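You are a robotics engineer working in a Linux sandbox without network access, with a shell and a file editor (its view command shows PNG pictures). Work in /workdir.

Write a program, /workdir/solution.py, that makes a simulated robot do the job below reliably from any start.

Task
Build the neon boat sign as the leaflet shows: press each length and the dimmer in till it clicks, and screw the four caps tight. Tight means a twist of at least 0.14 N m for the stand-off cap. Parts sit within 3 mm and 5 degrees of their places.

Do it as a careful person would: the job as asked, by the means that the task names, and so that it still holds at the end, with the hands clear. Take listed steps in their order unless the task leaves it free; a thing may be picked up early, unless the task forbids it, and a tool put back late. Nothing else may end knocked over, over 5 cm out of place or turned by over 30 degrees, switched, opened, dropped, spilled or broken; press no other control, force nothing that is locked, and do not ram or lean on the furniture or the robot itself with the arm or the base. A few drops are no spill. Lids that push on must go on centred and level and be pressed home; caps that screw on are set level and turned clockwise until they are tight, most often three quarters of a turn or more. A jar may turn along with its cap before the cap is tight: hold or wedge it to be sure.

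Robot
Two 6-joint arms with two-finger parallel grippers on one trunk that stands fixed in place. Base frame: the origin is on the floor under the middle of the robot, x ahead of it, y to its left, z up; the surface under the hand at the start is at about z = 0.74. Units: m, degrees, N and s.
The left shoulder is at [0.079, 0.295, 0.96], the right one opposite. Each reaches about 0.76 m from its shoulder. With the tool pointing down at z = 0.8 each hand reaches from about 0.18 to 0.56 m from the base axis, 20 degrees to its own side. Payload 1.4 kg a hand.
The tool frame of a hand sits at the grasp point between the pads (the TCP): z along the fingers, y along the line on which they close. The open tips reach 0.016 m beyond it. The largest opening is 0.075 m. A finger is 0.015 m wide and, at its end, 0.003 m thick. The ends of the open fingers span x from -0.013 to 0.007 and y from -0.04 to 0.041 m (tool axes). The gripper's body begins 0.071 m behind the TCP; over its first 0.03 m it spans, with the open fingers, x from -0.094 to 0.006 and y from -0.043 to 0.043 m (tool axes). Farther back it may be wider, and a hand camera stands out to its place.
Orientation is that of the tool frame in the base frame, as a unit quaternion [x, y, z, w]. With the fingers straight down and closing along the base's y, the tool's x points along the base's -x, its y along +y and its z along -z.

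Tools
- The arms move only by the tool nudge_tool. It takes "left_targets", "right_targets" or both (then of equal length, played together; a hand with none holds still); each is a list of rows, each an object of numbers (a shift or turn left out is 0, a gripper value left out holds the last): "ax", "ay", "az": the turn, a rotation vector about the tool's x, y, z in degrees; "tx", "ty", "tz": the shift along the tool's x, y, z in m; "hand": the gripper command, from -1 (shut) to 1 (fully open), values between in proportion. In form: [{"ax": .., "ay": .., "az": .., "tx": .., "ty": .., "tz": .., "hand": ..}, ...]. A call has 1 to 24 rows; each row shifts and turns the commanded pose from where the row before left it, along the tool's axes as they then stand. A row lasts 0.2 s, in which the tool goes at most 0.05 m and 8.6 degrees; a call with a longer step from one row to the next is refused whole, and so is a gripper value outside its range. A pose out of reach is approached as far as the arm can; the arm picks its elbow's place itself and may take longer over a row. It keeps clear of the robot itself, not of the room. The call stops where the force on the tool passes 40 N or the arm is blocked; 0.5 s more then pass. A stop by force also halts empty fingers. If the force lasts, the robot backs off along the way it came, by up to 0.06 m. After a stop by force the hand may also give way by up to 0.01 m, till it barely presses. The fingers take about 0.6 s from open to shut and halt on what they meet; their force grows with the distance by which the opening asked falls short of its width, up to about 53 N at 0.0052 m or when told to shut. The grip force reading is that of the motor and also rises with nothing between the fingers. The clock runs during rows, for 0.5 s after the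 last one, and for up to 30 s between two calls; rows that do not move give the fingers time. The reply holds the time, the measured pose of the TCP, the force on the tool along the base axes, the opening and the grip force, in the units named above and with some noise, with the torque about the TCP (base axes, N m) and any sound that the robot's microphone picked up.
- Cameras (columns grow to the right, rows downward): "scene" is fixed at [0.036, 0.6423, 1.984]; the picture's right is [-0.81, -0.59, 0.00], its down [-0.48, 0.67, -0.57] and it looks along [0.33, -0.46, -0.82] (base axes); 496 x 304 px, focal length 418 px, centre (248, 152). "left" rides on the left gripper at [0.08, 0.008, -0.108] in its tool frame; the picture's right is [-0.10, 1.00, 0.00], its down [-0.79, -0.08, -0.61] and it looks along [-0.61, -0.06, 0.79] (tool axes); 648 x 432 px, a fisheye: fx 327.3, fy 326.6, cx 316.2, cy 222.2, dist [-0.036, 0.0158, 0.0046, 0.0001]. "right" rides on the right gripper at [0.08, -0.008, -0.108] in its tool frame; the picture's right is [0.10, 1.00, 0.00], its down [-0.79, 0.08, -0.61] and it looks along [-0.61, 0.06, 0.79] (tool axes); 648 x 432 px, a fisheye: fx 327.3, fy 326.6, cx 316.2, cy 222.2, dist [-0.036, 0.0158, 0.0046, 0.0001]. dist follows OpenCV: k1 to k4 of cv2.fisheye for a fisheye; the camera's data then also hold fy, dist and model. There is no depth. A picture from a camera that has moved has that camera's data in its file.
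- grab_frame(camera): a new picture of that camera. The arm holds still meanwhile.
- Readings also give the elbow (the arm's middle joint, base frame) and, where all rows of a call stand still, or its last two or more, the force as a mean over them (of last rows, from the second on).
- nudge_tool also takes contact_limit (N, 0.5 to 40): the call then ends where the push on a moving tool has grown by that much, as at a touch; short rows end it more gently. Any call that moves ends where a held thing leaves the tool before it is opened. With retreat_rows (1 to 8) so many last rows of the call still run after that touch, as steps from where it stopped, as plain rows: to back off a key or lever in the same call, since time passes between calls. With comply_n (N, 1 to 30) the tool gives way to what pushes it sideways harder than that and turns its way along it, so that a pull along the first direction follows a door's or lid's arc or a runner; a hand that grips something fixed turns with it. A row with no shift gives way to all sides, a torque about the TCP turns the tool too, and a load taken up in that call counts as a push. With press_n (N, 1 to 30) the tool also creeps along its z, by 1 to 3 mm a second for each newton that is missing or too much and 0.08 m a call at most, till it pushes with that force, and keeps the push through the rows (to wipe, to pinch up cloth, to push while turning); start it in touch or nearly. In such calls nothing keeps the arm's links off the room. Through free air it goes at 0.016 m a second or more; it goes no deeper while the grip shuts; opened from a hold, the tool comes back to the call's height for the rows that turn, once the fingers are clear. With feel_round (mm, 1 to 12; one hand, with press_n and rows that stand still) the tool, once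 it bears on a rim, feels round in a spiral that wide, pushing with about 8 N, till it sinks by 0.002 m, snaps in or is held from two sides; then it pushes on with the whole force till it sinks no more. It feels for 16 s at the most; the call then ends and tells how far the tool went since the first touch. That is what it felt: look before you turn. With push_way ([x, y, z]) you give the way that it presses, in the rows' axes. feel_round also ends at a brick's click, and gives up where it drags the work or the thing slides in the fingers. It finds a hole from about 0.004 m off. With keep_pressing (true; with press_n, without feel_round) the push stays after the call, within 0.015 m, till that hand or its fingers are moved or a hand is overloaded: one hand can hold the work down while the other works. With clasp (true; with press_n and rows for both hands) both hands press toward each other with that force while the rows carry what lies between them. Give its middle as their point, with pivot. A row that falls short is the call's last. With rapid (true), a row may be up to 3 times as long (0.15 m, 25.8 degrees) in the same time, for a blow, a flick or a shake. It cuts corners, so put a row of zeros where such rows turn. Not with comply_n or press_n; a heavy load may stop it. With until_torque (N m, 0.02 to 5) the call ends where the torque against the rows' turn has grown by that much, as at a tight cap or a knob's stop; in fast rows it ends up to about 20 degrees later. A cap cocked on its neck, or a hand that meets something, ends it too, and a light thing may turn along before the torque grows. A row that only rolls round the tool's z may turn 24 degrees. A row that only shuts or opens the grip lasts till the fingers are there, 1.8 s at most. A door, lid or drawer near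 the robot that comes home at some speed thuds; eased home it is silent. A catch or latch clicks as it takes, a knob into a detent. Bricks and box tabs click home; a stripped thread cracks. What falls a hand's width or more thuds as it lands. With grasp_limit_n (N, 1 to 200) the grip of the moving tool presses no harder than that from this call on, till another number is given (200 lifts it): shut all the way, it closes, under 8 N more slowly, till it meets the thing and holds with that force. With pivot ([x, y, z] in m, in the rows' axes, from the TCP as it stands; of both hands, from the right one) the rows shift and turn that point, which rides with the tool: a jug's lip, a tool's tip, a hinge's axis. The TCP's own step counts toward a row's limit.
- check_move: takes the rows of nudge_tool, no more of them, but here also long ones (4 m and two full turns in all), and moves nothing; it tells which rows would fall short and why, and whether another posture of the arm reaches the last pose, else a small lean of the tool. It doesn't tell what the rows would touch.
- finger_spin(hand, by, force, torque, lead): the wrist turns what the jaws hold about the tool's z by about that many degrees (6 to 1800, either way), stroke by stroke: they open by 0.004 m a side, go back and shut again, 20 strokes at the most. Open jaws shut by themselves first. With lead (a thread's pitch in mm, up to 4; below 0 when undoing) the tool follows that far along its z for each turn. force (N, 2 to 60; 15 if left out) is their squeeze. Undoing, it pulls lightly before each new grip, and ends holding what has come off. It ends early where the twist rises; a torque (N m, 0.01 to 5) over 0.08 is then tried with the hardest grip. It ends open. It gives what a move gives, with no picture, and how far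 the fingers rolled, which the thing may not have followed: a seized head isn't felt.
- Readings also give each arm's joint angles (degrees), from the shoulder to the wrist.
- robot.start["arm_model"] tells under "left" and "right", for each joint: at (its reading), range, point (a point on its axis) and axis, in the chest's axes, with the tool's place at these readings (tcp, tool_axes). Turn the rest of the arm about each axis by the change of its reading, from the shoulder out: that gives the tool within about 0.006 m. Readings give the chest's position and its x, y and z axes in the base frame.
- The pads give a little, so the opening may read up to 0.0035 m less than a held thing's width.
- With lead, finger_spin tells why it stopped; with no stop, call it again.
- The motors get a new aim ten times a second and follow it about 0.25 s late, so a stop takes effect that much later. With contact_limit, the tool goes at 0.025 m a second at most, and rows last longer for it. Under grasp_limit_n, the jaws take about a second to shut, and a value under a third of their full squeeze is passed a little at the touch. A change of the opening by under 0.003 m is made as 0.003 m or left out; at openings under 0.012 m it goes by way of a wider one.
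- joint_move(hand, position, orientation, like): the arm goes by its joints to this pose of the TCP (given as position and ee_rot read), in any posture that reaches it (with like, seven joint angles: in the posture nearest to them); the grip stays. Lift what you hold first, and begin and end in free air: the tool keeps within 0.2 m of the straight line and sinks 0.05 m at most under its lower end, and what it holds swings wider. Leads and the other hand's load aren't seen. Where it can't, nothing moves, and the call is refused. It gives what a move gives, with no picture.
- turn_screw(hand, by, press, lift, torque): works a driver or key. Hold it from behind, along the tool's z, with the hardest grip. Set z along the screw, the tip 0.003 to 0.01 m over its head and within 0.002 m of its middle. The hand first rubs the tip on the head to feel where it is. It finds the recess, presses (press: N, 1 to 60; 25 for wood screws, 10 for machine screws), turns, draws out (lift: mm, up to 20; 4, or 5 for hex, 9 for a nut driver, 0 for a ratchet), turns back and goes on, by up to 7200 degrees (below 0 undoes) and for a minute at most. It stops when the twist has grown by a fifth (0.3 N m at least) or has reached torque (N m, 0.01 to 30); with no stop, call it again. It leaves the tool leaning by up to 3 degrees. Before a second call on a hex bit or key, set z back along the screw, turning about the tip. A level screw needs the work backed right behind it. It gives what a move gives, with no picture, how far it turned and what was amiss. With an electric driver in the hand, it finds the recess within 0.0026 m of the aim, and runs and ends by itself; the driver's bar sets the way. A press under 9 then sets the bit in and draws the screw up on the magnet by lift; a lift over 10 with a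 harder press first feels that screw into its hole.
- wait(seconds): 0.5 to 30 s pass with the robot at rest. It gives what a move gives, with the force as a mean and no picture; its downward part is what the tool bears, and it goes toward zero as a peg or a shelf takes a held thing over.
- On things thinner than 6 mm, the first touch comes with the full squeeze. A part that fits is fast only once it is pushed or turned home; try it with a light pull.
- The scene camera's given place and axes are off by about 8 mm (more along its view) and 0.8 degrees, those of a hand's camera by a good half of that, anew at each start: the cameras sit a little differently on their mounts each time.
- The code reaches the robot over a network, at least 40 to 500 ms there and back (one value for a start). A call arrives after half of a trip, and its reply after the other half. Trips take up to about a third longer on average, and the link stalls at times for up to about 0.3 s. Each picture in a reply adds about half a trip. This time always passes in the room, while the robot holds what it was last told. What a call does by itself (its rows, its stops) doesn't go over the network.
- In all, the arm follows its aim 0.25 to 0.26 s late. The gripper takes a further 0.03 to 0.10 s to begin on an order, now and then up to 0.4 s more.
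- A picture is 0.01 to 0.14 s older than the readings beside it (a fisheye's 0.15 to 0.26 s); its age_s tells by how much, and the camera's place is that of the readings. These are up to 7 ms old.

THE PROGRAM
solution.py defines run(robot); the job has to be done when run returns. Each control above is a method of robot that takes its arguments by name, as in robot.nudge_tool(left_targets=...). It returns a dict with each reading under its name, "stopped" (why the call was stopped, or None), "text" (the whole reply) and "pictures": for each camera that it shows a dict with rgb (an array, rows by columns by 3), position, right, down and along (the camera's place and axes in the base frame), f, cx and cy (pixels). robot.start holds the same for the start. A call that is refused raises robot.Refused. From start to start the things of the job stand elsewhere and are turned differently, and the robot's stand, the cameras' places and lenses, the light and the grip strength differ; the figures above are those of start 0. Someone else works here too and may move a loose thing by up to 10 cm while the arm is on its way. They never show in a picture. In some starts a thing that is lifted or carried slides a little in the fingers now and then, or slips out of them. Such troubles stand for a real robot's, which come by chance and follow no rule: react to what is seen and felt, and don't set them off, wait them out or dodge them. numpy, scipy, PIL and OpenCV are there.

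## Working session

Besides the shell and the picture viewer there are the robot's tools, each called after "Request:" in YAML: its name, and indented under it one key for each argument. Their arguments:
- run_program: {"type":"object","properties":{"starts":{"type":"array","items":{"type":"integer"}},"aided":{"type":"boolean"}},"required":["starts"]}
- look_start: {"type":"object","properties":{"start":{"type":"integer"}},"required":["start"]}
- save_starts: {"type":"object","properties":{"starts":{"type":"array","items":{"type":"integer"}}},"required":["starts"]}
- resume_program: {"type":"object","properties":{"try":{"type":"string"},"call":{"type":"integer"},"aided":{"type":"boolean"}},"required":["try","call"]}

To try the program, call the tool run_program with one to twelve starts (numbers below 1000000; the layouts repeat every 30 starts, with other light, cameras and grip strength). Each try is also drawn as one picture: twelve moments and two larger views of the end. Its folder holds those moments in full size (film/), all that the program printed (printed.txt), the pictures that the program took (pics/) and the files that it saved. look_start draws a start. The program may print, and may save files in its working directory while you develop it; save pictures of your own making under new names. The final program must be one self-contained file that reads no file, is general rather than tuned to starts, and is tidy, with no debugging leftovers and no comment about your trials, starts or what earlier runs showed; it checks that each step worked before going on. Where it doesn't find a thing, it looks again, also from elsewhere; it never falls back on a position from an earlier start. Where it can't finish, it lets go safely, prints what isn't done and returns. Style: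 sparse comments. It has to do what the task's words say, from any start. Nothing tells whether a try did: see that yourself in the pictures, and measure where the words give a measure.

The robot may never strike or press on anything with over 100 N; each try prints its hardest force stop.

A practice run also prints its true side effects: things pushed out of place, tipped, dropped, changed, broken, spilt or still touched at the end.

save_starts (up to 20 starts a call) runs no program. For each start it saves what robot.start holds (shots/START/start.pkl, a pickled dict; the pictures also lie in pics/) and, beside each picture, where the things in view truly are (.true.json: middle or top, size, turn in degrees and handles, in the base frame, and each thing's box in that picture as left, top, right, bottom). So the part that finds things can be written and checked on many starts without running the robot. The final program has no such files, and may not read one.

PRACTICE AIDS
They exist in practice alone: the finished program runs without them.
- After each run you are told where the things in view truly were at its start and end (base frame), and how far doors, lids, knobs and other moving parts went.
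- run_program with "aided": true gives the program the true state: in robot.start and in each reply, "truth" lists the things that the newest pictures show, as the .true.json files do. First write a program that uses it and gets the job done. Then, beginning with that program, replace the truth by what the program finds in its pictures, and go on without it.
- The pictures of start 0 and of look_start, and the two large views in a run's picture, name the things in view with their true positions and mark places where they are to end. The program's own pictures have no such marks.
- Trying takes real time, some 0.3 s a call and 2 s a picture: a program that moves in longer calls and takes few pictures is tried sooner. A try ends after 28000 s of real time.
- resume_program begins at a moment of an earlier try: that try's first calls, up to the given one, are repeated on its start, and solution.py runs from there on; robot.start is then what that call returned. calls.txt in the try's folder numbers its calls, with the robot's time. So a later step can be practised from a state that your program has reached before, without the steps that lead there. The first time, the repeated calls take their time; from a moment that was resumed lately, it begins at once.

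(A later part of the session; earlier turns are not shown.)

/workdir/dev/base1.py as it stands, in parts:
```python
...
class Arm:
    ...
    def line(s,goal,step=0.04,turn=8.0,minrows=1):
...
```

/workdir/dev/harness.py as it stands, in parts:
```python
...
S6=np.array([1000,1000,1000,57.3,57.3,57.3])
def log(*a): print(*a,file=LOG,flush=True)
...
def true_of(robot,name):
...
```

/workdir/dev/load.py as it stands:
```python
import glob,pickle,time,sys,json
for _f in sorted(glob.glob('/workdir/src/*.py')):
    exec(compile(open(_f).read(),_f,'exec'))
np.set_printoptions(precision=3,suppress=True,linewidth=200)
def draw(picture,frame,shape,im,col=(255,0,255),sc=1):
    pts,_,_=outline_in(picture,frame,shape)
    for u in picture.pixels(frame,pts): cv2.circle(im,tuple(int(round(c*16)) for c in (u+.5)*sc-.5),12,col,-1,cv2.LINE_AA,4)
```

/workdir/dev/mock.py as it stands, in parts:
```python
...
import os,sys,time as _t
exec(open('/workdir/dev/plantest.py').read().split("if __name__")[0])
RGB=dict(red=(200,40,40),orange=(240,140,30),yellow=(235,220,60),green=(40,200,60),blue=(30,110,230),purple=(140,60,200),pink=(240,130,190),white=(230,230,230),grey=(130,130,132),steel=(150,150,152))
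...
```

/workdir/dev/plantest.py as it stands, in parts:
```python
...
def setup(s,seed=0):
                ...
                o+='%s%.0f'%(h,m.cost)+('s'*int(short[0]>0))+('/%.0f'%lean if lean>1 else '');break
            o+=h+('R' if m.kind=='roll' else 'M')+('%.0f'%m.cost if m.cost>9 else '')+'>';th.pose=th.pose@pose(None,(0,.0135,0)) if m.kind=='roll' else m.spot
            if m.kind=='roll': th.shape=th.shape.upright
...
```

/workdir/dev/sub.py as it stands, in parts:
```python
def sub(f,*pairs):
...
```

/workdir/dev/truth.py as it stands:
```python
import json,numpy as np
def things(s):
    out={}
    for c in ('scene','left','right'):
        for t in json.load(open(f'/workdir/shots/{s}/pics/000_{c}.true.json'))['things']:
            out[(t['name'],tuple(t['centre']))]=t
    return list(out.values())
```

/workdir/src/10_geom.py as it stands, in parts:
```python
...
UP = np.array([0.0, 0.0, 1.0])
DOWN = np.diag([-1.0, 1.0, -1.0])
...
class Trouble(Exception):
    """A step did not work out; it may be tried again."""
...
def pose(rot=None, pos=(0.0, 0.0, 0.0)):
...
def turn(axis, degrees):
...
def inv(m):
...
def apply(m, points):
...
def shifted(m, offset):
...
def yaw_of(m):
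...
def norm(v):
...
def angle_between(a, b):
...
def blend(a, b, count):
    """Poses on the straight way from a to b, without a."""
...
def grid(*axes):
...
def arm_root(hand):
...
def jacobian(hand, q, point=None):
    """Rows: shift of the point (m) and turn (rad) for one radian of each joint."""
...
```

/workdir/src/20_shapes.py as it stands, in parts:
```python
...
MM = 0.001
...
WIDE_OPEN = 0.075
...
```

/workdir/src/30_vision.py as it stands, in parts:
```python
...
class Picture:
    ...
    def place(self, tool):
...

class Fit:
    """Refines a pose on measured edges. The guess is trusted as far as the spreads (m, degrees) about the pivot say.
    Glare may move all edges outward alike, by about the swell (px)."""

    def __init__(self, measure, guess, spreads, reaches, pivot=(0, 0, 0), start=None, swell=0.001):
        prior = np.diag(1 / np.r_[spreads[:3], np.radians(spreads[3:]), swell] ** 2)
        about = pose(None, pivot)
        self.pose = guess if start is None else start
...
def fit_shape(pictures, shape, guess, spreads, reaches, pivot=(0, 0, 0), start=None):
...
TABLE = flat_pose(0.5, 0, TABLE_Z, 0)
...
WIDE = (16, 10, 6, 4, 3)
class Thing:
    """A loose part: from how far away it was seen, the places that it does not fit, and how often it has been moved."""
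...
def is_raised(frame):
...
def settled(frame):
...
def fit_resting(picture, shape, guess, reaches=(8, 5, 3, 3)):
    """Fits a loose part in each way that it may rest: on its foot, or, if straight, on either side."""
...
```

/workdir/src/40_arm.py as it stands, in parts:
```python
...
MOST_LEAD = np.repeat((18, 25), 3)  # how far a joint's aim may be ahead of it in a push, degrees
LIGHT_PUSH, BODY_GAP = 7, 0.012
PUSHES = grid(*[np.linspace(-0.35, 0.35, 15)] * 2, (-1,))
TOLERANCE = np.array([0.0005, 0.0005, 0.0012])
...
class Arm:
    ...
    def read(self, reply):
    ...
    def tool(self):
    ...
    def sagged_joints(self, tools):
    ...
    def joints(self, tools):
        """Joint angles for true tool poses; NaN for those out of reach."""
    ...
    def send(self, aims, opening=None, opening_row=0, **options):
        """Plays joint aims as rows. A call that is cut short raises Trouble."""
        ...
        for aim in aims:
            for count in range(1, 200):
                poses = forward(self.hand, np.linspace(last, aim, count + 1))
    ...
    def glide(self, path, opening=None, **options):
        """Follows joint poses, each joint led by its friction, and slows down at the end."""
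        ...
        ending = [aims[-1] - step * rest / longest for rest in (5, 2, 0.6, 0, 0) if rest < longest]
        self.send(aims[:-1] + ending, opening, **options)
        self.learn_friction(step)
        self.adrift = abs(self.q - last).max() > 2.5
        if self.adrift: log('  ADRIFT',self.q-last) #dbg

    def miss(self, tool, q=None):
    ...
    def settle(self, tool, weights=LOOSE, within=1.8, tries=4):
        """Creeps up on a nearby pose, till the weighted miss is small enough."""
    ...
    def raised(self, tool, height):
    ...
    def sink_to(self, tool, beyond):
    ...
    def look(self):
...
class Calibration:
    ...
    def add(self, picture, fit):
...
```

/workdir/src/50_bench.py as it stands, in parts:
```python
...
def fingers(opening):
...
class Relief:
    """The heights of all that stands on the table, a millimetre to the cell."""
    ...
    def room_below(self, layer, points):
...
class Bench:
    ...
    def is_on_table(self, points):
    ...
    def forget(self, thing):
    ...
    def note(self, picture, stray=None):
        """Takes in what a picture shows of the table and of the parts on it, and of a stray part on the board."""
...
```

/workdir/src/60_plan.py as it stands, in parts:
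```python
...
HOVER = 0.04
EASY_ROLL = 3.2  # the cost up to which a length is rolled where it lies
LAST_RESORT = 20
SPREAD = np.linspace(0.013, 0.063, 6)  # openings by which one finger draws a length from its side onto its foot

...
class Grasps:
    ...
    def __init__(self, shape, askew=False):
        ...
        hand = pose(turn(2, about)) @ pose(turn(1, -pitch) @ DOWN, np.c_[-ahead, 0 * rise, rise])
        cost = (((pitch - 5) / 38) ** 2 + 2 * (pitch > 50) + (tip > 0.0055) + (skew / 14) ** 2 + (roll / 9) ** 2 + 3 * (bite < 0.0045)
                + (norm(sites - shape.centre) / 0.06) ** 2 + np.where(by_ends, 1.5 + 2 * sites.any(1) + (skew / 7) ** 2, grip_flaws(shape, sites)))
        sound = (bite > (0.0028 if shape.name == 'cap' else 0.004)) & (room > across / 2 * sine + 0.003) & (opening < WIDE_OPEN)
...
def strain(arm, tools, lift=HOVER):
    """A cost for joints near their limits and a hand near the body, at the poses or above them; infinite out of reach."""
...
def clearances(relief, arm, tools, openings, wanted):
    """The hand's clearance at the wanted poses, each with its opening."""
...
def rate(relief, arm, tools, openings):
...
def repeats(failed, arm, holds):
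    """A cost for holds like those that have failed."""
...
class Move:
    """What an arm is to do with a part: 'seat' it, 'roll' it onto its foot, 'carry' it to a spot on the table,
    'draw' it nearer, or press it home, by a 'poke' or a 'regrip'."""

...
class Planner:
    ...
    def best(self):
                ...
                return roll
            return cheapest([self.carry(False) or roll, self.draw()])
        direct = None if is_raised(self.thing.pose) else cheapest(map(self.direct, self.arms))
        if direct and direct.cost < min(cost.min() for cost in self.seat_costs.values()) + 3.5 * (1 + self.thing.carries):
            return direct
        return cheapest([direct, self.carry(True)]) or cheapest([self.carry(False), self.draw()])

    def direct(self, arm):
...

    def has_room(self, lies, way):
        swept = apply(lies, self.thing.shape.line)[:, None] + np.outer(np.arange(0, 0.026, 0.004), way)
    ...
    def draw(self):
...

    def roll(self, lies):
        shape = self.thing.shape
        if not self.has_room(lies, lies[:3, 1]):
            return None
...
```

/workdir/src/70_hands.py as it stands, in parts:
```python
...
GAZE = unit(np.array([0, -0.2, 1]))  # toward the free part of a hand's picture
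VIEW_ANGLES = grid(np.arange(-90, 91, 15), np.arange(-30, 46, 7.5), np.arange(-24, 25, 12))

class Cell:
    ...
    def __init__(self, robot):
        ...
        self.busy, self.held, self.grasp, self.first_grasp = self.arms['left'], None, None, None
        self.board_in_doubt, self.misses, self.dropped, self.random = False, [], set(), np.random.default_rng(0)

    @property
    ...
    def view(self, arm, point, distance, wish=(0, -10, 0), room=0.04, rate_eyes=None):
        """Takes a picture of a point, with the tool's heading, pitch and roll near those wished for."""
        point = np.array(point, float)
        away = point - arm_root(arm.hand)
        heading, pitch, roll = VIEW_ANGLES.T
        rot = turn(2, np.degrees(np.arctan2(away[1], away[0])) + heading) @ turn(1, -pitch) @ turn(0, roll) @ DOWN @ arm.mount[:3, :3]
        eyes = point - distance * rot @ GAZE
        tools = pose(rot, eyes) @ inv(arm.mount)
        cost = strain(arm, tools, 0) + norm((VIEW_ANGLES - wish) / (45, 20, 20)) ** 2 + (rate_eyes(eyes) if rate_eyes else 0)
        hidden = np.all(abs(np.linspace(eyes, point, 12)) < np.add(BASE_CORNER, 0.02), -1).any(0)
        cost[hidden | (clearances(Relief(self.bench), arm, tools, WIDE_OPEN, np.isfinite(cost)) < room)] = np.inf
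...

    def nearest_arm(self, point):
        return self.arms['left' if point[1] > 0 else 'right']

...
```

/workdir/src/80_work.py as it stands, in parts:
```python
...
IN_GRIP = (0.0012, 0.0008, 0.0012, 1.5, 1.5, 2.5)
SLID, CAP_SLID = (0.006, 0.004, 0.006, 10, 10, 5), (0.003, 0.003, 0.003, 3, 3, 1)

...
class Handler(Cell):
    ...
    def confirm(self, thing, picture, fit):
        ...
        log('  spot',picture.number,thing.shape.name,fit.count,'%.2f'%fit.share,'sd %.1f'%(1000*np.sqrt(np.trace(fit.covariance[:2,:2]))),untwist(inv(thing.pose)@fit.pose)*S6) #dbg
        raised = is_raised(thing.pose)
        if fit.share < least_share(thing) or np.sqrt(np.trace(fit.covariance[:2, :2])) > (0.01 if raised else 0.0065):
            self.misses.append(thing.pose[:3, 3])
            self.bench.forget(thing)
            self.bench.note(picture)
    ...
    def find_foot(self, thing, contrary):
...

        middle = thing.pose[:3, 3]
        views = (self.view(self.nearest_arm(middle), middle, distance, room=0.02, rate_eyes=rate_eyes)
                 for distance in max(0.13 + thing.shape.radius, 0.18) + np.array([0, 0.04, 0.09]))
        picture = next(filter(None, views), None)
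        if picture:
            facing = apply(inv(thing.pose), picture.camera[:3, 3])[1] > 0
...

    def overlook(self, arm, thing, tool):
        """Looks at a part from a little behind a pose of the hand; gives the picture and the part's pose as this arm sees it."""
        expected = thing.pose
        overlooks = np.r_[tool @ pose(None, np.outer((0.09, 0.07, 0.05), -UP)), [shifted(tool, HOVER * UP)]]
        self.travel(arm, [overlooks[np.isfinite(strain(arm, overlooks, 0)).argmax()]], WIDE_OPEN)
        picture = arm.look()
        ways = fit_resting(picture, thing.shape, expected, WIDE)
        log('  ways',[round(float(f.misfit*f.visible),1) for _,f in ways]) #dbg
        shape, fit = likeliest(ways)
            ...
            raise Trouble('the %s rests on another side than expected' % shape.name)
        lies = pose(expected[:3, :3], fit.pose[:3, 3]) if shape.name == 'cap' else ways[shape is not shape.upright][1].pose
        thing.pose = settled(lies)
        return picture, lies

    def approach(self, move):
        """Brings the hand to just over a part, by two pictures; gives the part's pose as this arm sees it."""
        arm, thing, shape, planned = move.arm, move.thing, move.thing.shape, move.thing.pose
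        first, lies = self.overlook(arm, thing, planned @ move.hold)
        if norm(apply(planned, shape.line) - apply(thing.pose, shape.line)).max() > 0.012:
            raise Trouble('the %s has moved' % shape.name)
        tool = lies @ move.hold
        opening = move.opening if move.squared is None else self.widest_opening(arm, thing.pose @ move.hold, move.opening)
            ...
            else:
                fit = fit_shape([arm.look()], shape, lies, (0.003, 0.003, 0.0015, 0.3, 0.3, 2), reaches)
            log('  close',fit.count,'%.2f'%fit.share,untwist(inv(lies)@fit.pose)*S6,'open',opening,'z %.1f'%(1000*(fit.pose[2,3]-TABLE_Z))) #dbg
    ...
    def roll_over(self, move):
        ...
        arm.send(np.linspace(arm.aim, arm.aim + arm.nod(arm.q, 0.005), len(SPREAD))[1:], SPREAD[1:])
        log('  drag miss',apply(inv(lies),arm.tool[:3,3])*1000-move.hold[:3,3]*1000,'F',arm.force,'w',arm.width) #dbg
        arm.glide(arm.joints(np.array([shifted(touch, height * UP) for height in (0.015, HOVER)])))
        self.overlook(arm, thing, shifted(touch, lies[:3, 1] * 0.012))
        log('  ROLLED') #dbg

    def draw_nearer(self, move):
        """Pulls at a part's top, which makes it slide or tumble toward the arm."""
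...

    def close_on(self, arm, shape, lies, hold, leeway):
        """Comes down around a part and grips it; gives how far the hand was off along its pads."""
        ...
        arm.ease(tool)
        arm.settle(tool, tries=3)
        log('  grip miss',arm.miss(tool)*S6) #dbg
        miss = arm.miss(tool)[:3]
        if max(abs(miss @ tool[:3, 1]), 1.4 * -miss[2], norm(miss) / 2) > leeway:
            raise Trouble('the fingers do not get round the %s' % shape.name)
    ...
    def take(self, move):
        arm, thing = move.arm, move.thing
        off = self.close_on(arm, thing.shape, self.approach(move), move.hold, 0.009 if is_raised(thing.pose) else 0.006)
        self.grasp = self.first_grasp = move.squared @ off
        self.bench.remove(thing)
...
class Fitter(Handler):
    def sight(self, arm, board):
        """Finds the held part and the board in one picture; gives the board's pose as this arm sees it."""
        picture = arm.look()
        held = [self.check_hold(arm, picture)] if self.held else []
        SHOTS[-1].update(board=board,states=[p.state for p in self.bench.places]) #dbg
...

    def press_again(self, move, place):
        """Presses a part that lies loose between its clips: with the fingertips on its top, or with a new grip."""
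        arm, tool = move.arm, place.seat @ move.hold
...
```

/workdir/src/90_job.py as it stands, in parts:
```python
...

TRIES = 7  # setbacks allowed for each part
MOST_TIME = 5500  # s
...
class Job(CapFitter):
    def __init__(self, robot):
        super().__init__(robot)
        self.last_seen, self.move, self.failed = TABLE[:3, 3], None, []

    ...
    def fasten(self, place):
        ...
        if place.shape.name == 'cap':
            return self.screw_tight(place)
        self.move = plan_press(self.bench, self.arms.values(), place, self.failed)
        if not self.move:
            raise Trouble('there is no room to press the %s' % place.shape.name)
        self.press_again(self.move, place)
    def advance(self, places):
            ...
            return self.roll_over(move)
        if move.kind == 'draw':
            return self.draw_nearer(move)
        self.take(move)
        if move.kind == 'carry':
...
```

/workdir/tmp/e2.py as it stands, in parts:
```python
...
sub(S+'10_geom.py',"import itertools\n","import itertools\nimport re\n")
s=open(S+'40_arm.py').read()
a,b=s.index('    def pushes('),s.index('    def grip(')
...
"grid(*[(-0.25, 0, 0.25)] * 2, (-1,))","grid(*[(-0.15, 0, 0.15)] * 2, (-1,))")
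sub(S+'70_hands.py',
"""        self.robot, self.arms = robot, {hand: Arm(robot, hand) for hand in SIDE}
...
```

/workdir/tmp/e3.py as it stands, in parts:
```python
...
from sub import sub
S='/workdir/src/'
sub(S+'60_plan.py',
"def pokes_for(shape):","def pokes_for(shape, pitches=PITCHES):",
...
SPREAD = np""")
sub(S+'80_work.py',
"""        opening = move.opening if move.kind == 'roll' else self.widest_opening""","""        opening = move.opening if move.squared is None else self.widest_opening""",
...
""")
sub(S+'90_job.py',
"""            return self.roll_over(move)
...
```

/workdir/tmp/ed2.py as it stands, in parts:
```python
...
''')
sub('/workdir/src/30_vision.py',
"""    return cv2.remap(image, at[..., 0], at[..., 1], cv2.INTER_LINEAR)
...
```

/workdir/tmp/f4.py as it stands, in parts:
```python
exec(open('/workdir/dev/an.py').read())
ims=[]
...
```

```bash
cd /workdir && cp -r src tmp/src_029 && cat dev/sub.py && cat > tmp/e1.py <<'E'
import sys;sys.path.insert(0,'/workdir/dev')
from sub import sub
S='/workdir/src/'
sub(S+'40_arm.py',
"for count in range(1, 200):","for count in range(int((abs(aim - last)[1:3] / UNHURRIED).max()) + 1, 200):",
"LIGHT_PUSH, BODY_GAP = 7, 0.012\n","UNHURRIED = (5, 7)  # degrees a row, for the shoulder and the elbow\nLIGHT_PUSH, BODY_GAP = 7, 0.012\n",
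"""        self.send(aims[:-1] + ending, opening, **options)
""","""        self.send(aims[:-1] + ending, opening, **options)
        if abs(self.q - last).max() > 1.5:
            log('  UNSETTLED',self.q-last) #dbg
            self.send([self.aim] * 3)
""")
sub(S+'30_vision.py',
'''class Fit:
    """Refines a pose on measured edges. The guess is trusted as far as the spreads (m, degrees) about the pivot say.
    Glare may move all edges outward alike, by about the swell (px)."""
''','''def variances(spreads):
    return np.diag(np.r_[spreads[:3], np.radians(spreads[3:])] ** 2)


class Fit:
    """Refines a pose on measured edges. The guess is trusted as far as the spreads (m, degrees, or a covariance) about
    the pivot say. Glare may move all edges outward alike, by about the swell (px)."""
''',
"""        prior = np.diag(1 / np.r_[spreads[:3], np.radians(spreads[3:]), swell] ** 2)
""","""        prior = np.eye(7) / swell ** 2
        prior[:6, :6] = np.linalg.inv(spreads if np.ndim(spreads) == 2 else variances(spreads))
""")
sub(S+'70_hands.py',
'''        """Takes a picture of a point, with the tool's heading, pitch and roll near those wished for."""
        point = np.array(point, float)
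        away = point - arm_root(arm.hand)
        heading, pitch, roll = VIEW_ANGLES.T
''','''        """Takes a picture of a point, with the tool's heading, pitch and roll near those wished for.
        Of several distances it likes the first best."""
        point, angles = np.array(point, float), np.tile(VIEW_ANGLES, (np.size(distance), 1))
        away, distance = point - arm_root(arm.hand), np.repeat(distance, len(VIEW_ANGLES))
        heading, pitch, roll = angles.T
''',
"eyes = point - distance * rot @ GAZE","eyes = point - distance[:, None] * (rot @ GAZE)",
"cost = strain(arm, tools, 0) + norm((VIEW_ANGLES - wish) / (45, 20, 20)) ** 2 + (rate_eyes(eyes) if rate_eyes else 0)\n",
"cost = strain(arm, tools, 0) + norm((angles - wish) / (45, 20, 20)) ** 2 + ((distance - distance[0]) / 0.025) ** 2\n        cost += rate_eyes(eyes) if rate_eyes else 0\n",
'''    def nearest_arm(self, point):
''','''    def view_from_above(self, arm, thing):
        middle, distance = thing.pose[:3, 3], max(0.13 + thing.shape.radius, 0.18)
        return self.view(arm, middle, distance + FARTHER, room=0.02, rate_eyes=lambda eyes: (angle_between(eyes - middle, UP) / 16) ** 2)

    def nearest_arm(self, point):
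''',
"VIEW_ANGLES = grid(","FARTHER = np.array([0, 0.04, 0.09])\nVIEW_ANGLES = grid(")
sub(S+'80_work.py',
'''        middle = thing.pose[:3, 3]
        views = (self.view(self.nearest_arm(middle), middle, distance, room=0.02, rate_eyes=rate_eyes)
                 for distance in max(0.13 + thing.shape.radius, 0.18) + np.array([0, 0.04, 0.09]))
        picture = next(filter(None, views), None)
''','''        middle, distance = thing.pose[:3, 3], max(0.13 + thing.shape.radius, 0.18)
        picture = self.view(self.nearest_arm(middle), middle, distance + FARTHER, room=0.02, rate_eyes=rate_eyes)
''',
'''        """Looks at a part from a little behind a pose of the hand; gives the picture and the part's pose as this arm sees it."""
        expected = thing.pose
        overlooks = np.r_[tool @ pose(None, np.outer((0.09, 0.07, 0.05), -UP)), [shifted(tool, HOVER * UP)]]
        self.travel(arm, [overlooks[np.isfinite(strain(arm, overlooks, 0)).argmax()]], WIDE_OPEN)
        picture = arm.look()
        ways = fit_resting(picture, thing.shape, expected, WIDE)
''','''        """Takes a picture from a little behind a pose of the hand, and steep enough to tell distances."""
        tilt, back = grid(np.arange(0, 46, 7.5), (0.05, 0.07, 0.09, 0.12)).T
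        tools = tool @ pose(turn(1, tilt)) @ pose(None, np.outer(back, -UP))
        slant = angle_between(apply(tools, arm.mount[None, :3, 3])[:, 0] - tool[:3, 3], UP)
        cost = strain(arm, tools, 0) / 2 + ((slant - 35).clip(0) / 8) ** 2 + (tilt / 25) ** 2 + ((back - 0.09) / 0.02) ** 2
        cost[clearances(Relief(self.bench), arm, tools, WIDE_OPEN, np.isfinite(cost)) < 0.015] = np.inf
        log('  overlook slant %.0f tilt %.0f back %.2f cost %.1f'%(slant[cost.argmin()],tilt[cost.argmin()],back[cost.argmin()],cost.min())) #dbg
        self.travel(arm, [tools[cost.argmin()] if np.isfinite(cost.min()) else shifted(tool, HOVER * UP)], WIDE_OPEN)
        return arm.look()

    def locate(self, thing, picture):
        """Gives a part's pose as this picture shows it, and that pose's covariance."""
        expected = thing.pose
        ways = fit_resting(picture, thing.shape, expected, WIDE)
''',
"def overlook(self, arm, thing, tool):","def overlook(self, arm, tool):",
'''        lies = pose(expected[:3, :3], fit.pose[:3, 3]) if shape.name == 'cap' else ways[shape is not shape.upright][1].pose
        thing.pose = settled(lies)
        return picture, lies
''','''        fit = ways[shape is not shape.upright][1]
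        lies = pose(expected[:3, :3], fit.pose[:3, 3]) if shape.name == 'cap' else fit.pose
        thing.pose = settled(lies)
        if norm(apply(expected, shape.line) - apply(thing.pose, shape.line)).max() > leeway:
            raise Trouble('the %s has moved' % shape.name)
        return lies, fit.covariance
''',
"def locate(self, thing, picture):","def locate(self, thing, picture, leeway=0.012):",
'''        arm, thing, shape, planned = move.arm, move.thing, move.thing.shape, move.thing.pose
        first, lies = self.overlook(arm, thing, planned @ move.hold)
        if norm(apply(planned, shape.line) - apply(thing.pose, shape.line)).max() > 0.012:
            raise Trouble('the %s has moved' % shape.name)
''','''        arm, thing, shape = move.arm, move.thing, move.thing.shape
        first = self.overlook(arm, thing.pose @ move.hold)
        lies, covariance = self.locate(thing, first)
''',
"fit = fit_shape([arm.look()], shape, lies, (0.003, 0.003, 0.0015, 0.3, 0.3, 2), reaches)",
"fit = fit_shape([arm.look()], shape, lies, covariance + variances(BETWEEN_LOOKS), reaches)",
"SLID, CAP_SLID =","BETWEEN_LOOKS = (0.0013, 0.0013, 0.0013, 0.2, 0.2, 1.5)\nSLID, CAP_SLID =",
'''        log('  drag miss',apply(inv(lies),arm.tool[:3,3])*1000-move.hold[:3,3]*1000,'F',arm.force,'w',arm.width) #dbg
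        arm.glide(arm.joints(np.array([shifted(touch, height * UP) for height in (0.015, HOVER)])))
        self.overlook(arm, thing, shifted(touch, lies[:3, 1] * 0.012))
''','''        onward = np.degrees(np.linalg.lstsq(jacobian(arm.hand, arm.q), np.r_[0.01 * lies[:3, 1], 0, 0, 0], 0.02)[0])
        for _ in range(3):
            log('  drag miss',apply(inv(lies),arm.tool[:3,3])*1000-move.hold[:3,3]*1000,'tip z %.1f'%(1000*apply(inv(lies) @ arm.tool, fingers(arm.width))[:, 2].min()),'F',arm.force) #dbg
            if apply(inv(lies) @ arm.tool, fingers(arm.width))[:, 2].min() > 0.007:  # the fingertip is still on top
                arm.send(np.linspace(arm.aim, arm.aim + onward, 3)[1:])
            else: break #dbg
        arm.glide(arm.joints(np.array([shifted(touch, height * UP) for height in (0.015, HOVER)])))
        self.locate(thing, self.overlook(arm, shifted(touch, lies[:3, 1] * 0.012)), np.inf)
''')
import re
s=open(S+'80_work.py').read()
a=s.index("    def draw_nearer(self, move):");b=s.index("    def close_on(")
s=s[:a]+'''    def rake_in(self, move):
        """Sets the shut fingertips down beyond a part, and draws it toward the arm."""
        arm, thing = move.arm, move.thing
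        picture = self.view_from_above(arm, thing)
        lies = self.locate(thing, picture)[0] if picture else thing.pose
        start, end = lies @ move.hold, settled(lies) @ move.spot
        self.travel(arm, [arm.raised(start, height) for height in (HOVER, 0.022)], 0)
        arm.settle(arm.raised(start, 0.022), tries=2)
        arm.sink_to(start, 0.004)
        log('  rake miss',arm.miss(start)*S6,'F',arm.force,true_of(self.robot,thing.shape.name)) #dbg
        arm.look() #dbg
        start, end = arm.tool, shifted(end, (arm.tool[2, 3] - end[2, 3]) * UP)
        self.bench.forget(thing)
        thing.pose = shifted(thing.pose, 0.8 * (end - start)[:3, 3])
        self.last_seen = thing.pose[:3, 3]
        arm.glide(arm.joints(blend(start, end, 14)))
        log('  raked miss',arm.miss(end)*S6,'F',arm.force) #dbg
        arm.look() #dbg
        arm.glide(arm.joints(np.array([shifted(end, height * UP) for height in (0.02, HOVER)])))
        picture = self.view_from_above(arm, thing)
        if picture:
            self.bench.note(picture)
        log('  RAKED',[(t.shape.name,t.pose[:3,3]) for t in self.bench.things if t.shape.upright is thing.shape.upright],true_of(self.robot,thing.shape.name)) #dbg

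'''+s[b:]
open(S+'80_work.py','w').write(s)
sub(S+'80_work.py',
'''    def close_on(self, arm, shape, lies, hold, leeway):''','''    def close_on(self, arm, shape, lies, hold, leeway, deep=False):''',
'''        arm.settle(tool, tries=3)
        log('  grip miss',''','''        arm.settle(tool, tries=3)
        if deep:
            arm.sink_to(tool, 0.005)
        log('  grip miss',''',
'''        off = self.close_on(arm, thing.shape, self.approach(move), move.hold, 0.009 if is_raised(thing.pose) else 0.006)
''','''        raised = is_raised(thing.pose)
        deep = move.kind == 'carry' and not raised and angle_between(move.hold[:3, 2], -UP) > 30  # heights are less sure then
        off = self.close_on(arm, thing.shape, self.approach(move), move.hold, 0.009 if raised else 0.006, deep)
''',
'''    def press_again(self, move, place):
''','''    def lies_in_place(self, place):
        """Looks at a part that has not clicked. One that lies amiss, or resists every press, is to be taken out again."""
        shape, seat = place.shape, self.bench.board @ place.seat
        arm = self.nearest_arm(seat[:3, 3])
        picture = self.view_from_above(arm, Thing(shape, seat))
        if not picture:
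            return True
        seat = self.sight(arm, self.bench.board, picture) @ place.seat
        fits = [fit_shape([picture], shape, shifted(seat, 0.003 * UP), (0.005, 0.005, 0.003, 8, 8, 6), r) for r in (WIDE[2:], WIDE)]
        fit = min(fits, key=lambda fit: fit.misfit)
        off = apply(inv(seat) @ fit.pose, key_points(place)) - key_points(place)
        log('  LIES',picture.number,shape.name,fit.count,'%.2f'%fit.share,off.T.ravel()*1000,true_of(self.robot,shape.name)) #dbg
        if fit.share < 0.5 and place.tries > 2:
            place.state, self.last_seen = 'empty', seat[:3, 3]
            self.dropped.add(shape)
        elif fit.share >= 0.5 and (norm(off[:, :2]).max() > 0.0035 or place.tries == 6):
            place.state = 'empty'
            self.bench.things.append(Thing(shape, fit.pose, 0.2))
        return place.state != 'empty'

    def press_again(self, move, place):
''',
'''    def sight(self, arm, board):
        """Finds the held part and the board in one picture; gives the board's pose as this arm sees it."""
        picture = arm.look()
''','''    def sight(self, arm, board, picture=None):
        """Finds the held part and the board in one picture; gives the board's pose as this arm sees it."""
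        picture = picture or arm.look()
''')
sub(S+'90_job.py',
"TRIES = 7 ","TRIES = 9 ",
'''            return self.screw_tight(place)
''','''            return self.screw_tight(place)
        if not self.lies_in_place(place):
            raise Trouble('the %s does not lie in its place' % place.shape.name)
''',
'''        if move.kind == 'draw':
            return self.draw_nearer(move)
''','''        if move.kind == 'rake':
            return self.rake_in(move)
''',
"self.last_seen, self.move, self.failed = TABLE[:3, 3], None, []","self.move, self.failed = None, []")
sub(S+'70_hands.py',
"self.board_in_doubt, self.misses, self.dropped, self.random = False, [], set(), np.random.default_rng(0)\n",
"self.board_in_doubt, self.misses, self.dropped, self.last_seen = False, [], set(), TABLE[:3, 3]\n        self.random = np.random.default_rng(0)\n")
E
python3 tmp/e1.py
```

```text
def sub(f,*pairs):
    s=open(f).read()
    for a,b in zip(pairs[::2],pairs[1::2]):
        assert s.count(a)==1,(f,a,s.count(a));s=s.replace(a,b)
    open(f,'w').write(s)
```

```bash
cd /workdir && cat > tmp/e2.py <<'E'
import sys;sys.path.insert(0,'/workdir/dev')
from sub import sub
S='/workdir/src/'
s=open(S+'60_plan.py').read()
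a=s.index("    def has_room(self, lies, way):");b=s.index("    def roll(self, lies):")
s=s[:a]+'''    def has_room(self, lies, way, length):
        swept = apply(lies, self.thing.shape.line)[:, None] + np.outer(np.arange(0, length, 0.004), way)
        return self.emptied.room_below(self.emptied.fine, swept.reshape(-1, 3)) > -0.002 and self.bench.is_on_table(swept)

    def rake(self, later=0):
        """For a part near the end of an arm's reach: the shut fingers reach over it and draw it in."""
        lies, shape, moves = self.thing.pose, self.thing.shape, []
        arm = min(self.arms, key=lambda arm: norm(homeward(arm, lies)))
        home, sites = homeward(arm, lies), shape.line[len(shape.line) // 2 % 3::3]
        if norm(home) < 0.6 or is_raised(lies):
            return None
        site, beyond, pitch, spin = grid(range(len(sites)), shape.width / 2 + np.array([8, 12, 17, 23]) * MM,
                                         (24, 35, 44, 51, 57), (0, -45, 45, -90, 90)).T
        sites, hands = sites[site.astype(int)], pose(turn(1, -pitch) @ DOWN @ turn(2, spin))
        points = apply(hands, fingers(0))
        hands = shifted(hands, np.c_[beyond, 0 * beyond, 0 * beyond + 0.002] - points[np.arange(len(points)), points[..., 2].argmin(1)])
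        for heading in (0, -18, 18, -36, 36):
            outward = turn(2, np.degrees(np.arctan2(-home[1], -home[0])) + heading)
            length = next((d for d in (0.07, 0.055, 0.04, 0.025) if self.has_room(lies, -outward[:, 0], d + 0.022)), 0)
            if length:
                starts, way = pose(outward, apply(lies, sites)) @ hands, -length * outward[:, 0]
                cost = (rate(self.relief, arm, starts, 0) / 2 + ((pitch - 30) / 20) ** 2 + (spin / 120) ** 2 + beyond / 0.02
                        + (norm(sites - shape.centre) / 0.03) ** 2 + repeats(self.failed, arm, inv(lies) @ starts))
                for part in (0.35, 0.7, 1):
                    cost[clearances(self.emptied, arm, shifted(starts, part * way), 0, np.isfinite(cost)) < 0] = np.inf
                cost += strain(arm, shifted(starts, way)) / 2 + (heading / 30) ** 2 + (0.07 - length) / 0.02 + RAKING + later
                start = starts[cost.argmin()]
                moves.append(Move('rake', cost.min(), arm, self.thing, inv(lies) @ start, spot=inv(lies) @ shifted(start, way)))
        return cheapest(moves)

'''+s[b:]
open(S+'60_plan.py','w').write(s)
sub(S+'60_plan.py',
"LAST_RESORT = 20\n","RAKING = 6  # what a rake costs at least\n",
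"if not self.has_room(lies, lies[:3, 1]):","if not self.has_room(lies, lies[:3, 1], 0.026):",
"return cheapest([self.carry(False) or roll, self.draw()])","return cheapest([self.carry(False) or roll, self.rake()])",
'''        if direct and direct.cost < min(cost.min() for cost in self.seat_costs.values()) + 3.5 * (1 + self.thing.carries):
            return direct
        return cheapest([direct, self.carry(True)]) or cheapest([self.carry(False), self.draw()])
''','''        least = min(cost.min() for cost in self.seat_costs.values())
        if direct and direct.cost < least + 3.5 * (1 + self.thing.carries):
            return direct
        return cheapest([direct, self.carry(True), self.rake(least + 2.5)]) or self.carry(False)
''',
"'draw' it nearer,","'rake' it nearer,",
"+ (skew / 14) ** 2 + (roll / 9) ** 2 + 3 * (bite < 0.0045)\n                + (norm",
"+ (skew / np.where(pitch > 30, 12, 14)) ** 2 + (roll / 9) ** 2\n                + 3 * (bite < 0.0045) + (norm")
sub(S+'80_work.py',
'''        lies = self.locate(thing, picture)[0] if picture else thing.pose
        start, end = lies @ move.hold, settled(lies) @ move.spot
''','''        if picture:
            self.locate(thing, picture)
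        start, end = thing.pose @ move.hold, thing.pose @ move.spot
''',
"shifted(end, (arm.tool[2, 3] - end[2, 3]) * UP)","shifted(end, (arm.tool[2, 3] - end[2, 3] - 0.002) * UP)")
sub('/workdir/dev/plantest.py',
"""            o+=h+('R' if""","""            if m.kind=='rake':
                a,b=th.pose@m.hold,th.pose@m.spot;d=(b-a)[:3,3];q=m.arm.sagged_joints(a)
                o+='%sK%.0f[r%.0f d%.0f p%.0f j6 %.0f q3 %.0f off%.0f]>'%(h,m.cost,1000*norm(homeward(m.arm,th.pose)),1000*norm(d),angle_between(a[:3,2],-UP),q[5],q[2],1000*abs(apply(m.hold,(0,0,.016))[0]));th.pose=shifted(th.pose,d*(1-.005/norm(d)));continue
            o+=h+('R' if""")
E
python3 tmp/e2.py && python3 dev/build.py dev/harness.py dev/x12.py && nproc && time (seq 0 29 | OMP_NUM_THREADS=1 xargs -P 4 -n 1 python3 dev/plantest.py > tmp/pt.txt 2>&1); sort -n tmp/pt.txt | python3 -c "
import sys,re
for l in sys.stdin:
    w=re.findall(r'\S+?:(?:\[.*?\]|\S)+',l)
    print(' '.join(l.split()[:3]),[x for x in w if 'K' in x or 'NO' in x or 'LOOP' in x or re.search(r'[MR]\d',x)] if w else l)"
```

```text
2562 lines
2
0 29 29s []
1 30 21s ['hull:lM15>l1']
2 26 27s []
3 30 37s []
4 27 24s []
5 30 23s []
6 27 24s []
7 29 29s []
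8 30 29s ['mast:rM16>rR>r0', 'gull:rM9>r4s']
9 29 34s ['penn:rM10>rR>r2']
10 28 28s []
11 29 26s []
12 28 21s []
13 28 28s []
14 28 35s ['wave:rM15>r0']
15 26 26s ['sun:rM10>r1']
16 31 29s ['cap:NONE']
17 31 26s ['deck:lK9[r662 d70 p51 j6 42 q3 -39 off6]>lM>lR>l0']
18 27 29s []
19 30 31s ['hori:rK12[r706 d40 p51 j6 100 q3 -53 off9]>rM>rR>r1']
20 31 27s []
21 27 25s []
22 30 26s ['penn:lM13>lR>r6/10']
23 28 28s ['wave:rM13>r0']
24 29 32s []
25 27 25s []
26 32 37s ['long:lK8[r654 d70 p51 j6 -0 q3 -40 off1]>lR>lM>r0']
27 28 28s []
28 30 28s ['mast:rM25>rR>r0']
29 29 22s []
real	3m40.627s
user	6m32.335s
sys	0m23.517s
```

```bash
cd /workdir && cat > tmp/t1.py <<'E'
import sys;sys.argv=sys.argv[:1]
exec(open('/workdir/dev/plantest.py').read().split("if __name__")[0])
for s,names in((16,['cap']),(22,['pennant']),(0,['pennant']),(11,['cap']),(4,['sun']),(17,['horizon'])):
    bench,arms=setup(s)
    for th in bench.things:
        if th.shape.name not in names: continue
        r=min(norm(homeward(a,th.pose)) for a in arms)
        if r<.6: continue
        place=[p for p in bench.places if p.shape is th.shape.upright][0]
        pl=Planner(bench,arms,th,place);t=time.time();m=pl.rake();t=time.time()-t;b=pl.best()
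        print(s,th.shape.name,th.pose[:2,3],'yaw %.0f'%yaw_of(th.pose),'r %.3f'%r,'rake',m and (round(m.cost,1),norm((m.spot-m.hold)[:3,3])),'%.1fs'%t,'best',b and (b.kind,round(b.cost,1),b.opening,angle_between(b.hold[:3,2],-UP)),[round(p.min(),1) for p in pl.picks])
E
OMP_NUM_THREADS=1 python3 tmp/t1.py
```

```text
16 cap [ 0.562 -0.638] yaw 0 r 0.606 rake (np.float64(7.6), np.float64(0.07000000000000002)) 0.1s best ('seat', np.float64(0.8), np.float64(0.033), np.float64(32.99999999999999)) [np.float64(inf), np.float64(0.5)]
16 cap [ 0.703 -0.108] yaw 0 r 0.671 rake None 0.1s best None [np.float64(inf), np.float64(inf)]
22 pennant [0.739 0.147] yaw -131 r 0.696 rake None 0.1s best ('carry', np.float64(12.6), np.float64(0.047), np.float64(52.38253706270138)) [np.float64(8.0), np.float64(inf)]
0 pennant [0.743 0.376] yaw 158 r 0.687 rake (np.float64(9.9), np.float64(0.07000000000000008)) 0.1s best ('carry', np.float64(8.1), np.float64(0.024), np.float64(48.08690211521739)) [np.float64(3.7), np.float64(inf)]
11 cap [ 0.561 -0.634] yaw 0 r 0.603 rake (np.float64(8.0), np.float64(0.06999999999999995)) 0.2s best ('seat', np.float64(0.8), np.float64(0.033), np.float64(32.99999999999999)) [np.float64(inf), np.float64(0.5)]
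11 cap [ 0.699 -0.308] yaw 0 r 0.639 rake (np.float64(8.0), np.float64(0.07000000000000005)) 0.1s best ('seat', np.float64(1.3), np.float64(0.033), np.float64(41.0)) [np.float64(inf), np.float64(0.9)]
4 sun [ 0.719 -0.386] yaw -69 r 0.665 rake (np.float64(9.9), np.float64(0.07000000000000006)) 0.1s best ('carry', np.float64(5.7), np.float64(0.021), np.float64(41.0)) [np.float64(inf), np.float64(1.7)]
17 horizon [ 0.707 -0.46 ] yaw 121 r 0.666 rake (np.float64(9.0), np.float64(0.07000000000000003)) 0.1s best ('carry', np.float64(6.7), np.float64(0.024), np.float64(44.352764228155245)) [np.float64(inf), np.float64(3.1)]
```

```bash
cd /workdir && cat > tmp/t1.py <<'E'
import sys;sys.argv=sys.argv[:1]
exec(open('/workdir/dev/plantest.py').read().split("if __name__")[0])
bench,arms=setup(22)
th=[t for t in bench.things if t.shape.name=='pennant'][0];g=[t for t in bench.things if t.shape.name=='long gleam'][0]
print(apply(th.pose,th.shape.line[[0,-1]]),apply(g.pose,g.shape.line[[0,-1]]))
place=[p for p in bench.places if p.shape is th.shape.upright][0]
pl=Planner(bench,arms,th,place);arm=arms[0];home=homeward(arm,th.pose)
for heading in (0,-18,18,-36,36):
    outward = turn(2, np.degrees(np.arctan2(-home[1], -home[0])) + heading)
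    way=-outward[:,0]
    for d in (.047,.062):
        swept = apply(th.pose, th.shape.line)[:, None] + np.outer(np.arange(0, d, 0.004), way)
        print(heading,d,pl.emptied.room_below(pl.emptied.fine, swept.reshape(-1, 3)),bench.is_on_table(swept))
E
OMP_NUM_THREADS=1 python3 tmp/t1.py; sed -n '1,200p' runs/029_start22/log.txt | grep -E "MOVE|TROUBLE|LOST" | head -12 | cut -c1-200
```

```text
[[0.751 0.161 0.74 ]
 [0.727 0.133 0.74 ]] [[0.621 0.153 0.74 ]
 [0.693 0.159 0.74 ]]
0 0.047 -0.011999974250793466 True
0 0.062 -0.011999974250793466 True
-18 0.047 -0.011999974250793466 True
-18 0.062 -0.011999974250793466 True
18 0.047 -9.536743172944284e-09 True
18 0.062 -0.011999974250793466 True
-36 0.047 -9.536743172944284e-09 True
-36 0.062 -9.536743172944284e-09 True
36 0.047 -9.536743172944284e-09 True
36 0.062 -9.536743172944284e-09 True
MOVE pennant left cost 24.9 draw None from [0.74 0.15 0.74] to [-0.03  0.11] hold [ 6.72 -8.17 26.42] tilt 55 t 97.5 call 50
MOVE pennant left cost 25.7 draw None from [0.74 0.15 0.74] to [-0.03  0.11] hold [ 6.72 -8.17 26.42] tilt 55 t 121.6 call 65
TROUBLE the pennant has moved 
MOVE pennant left cost 26.9 draw None from [0.74 0.15 0.74] to [-0.03  0.11] hold [ 6.72 -8.17 26.42] tilt 55 t 135.4 call 74
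TROUBLE the pennant does not lie where it was seen 
MOVE pennant left cost 29.3 draw None from [0.74 0.15 0.74] to [-0.03  0.11] hold [ 6.72 -8.17 26.42] tilt 55 t 145.5 call 81
TROUBLE stopped in row 7 (left hand): the arm was blocked; the commanded pose is now the measured one 
MOVE pennant left cost 30.0 draw None from [0.74 0.15 0.74] to [-0.03  0.11] hold [ 6.72 -8.17 26.42] tilt 55 t 158.5 call 88
TROUBLE the pennant does not lie where it was seen 
MOVE pennant left cost 31.9 draw None from [0.74 0.15 0.74] to [-0.03  0.11] hold [ 6.72 -8.17 26.42] tilt 55 t 168.5 call 95
TROUBLE the pennant has moved 
MOVE pennant left cost 33.0 draw None from [0.74 0.15 0.74] to [-0.03  0.11] hold [ 6.72 -8.17 26.42] tilt 55 t 175.1 call 100
```

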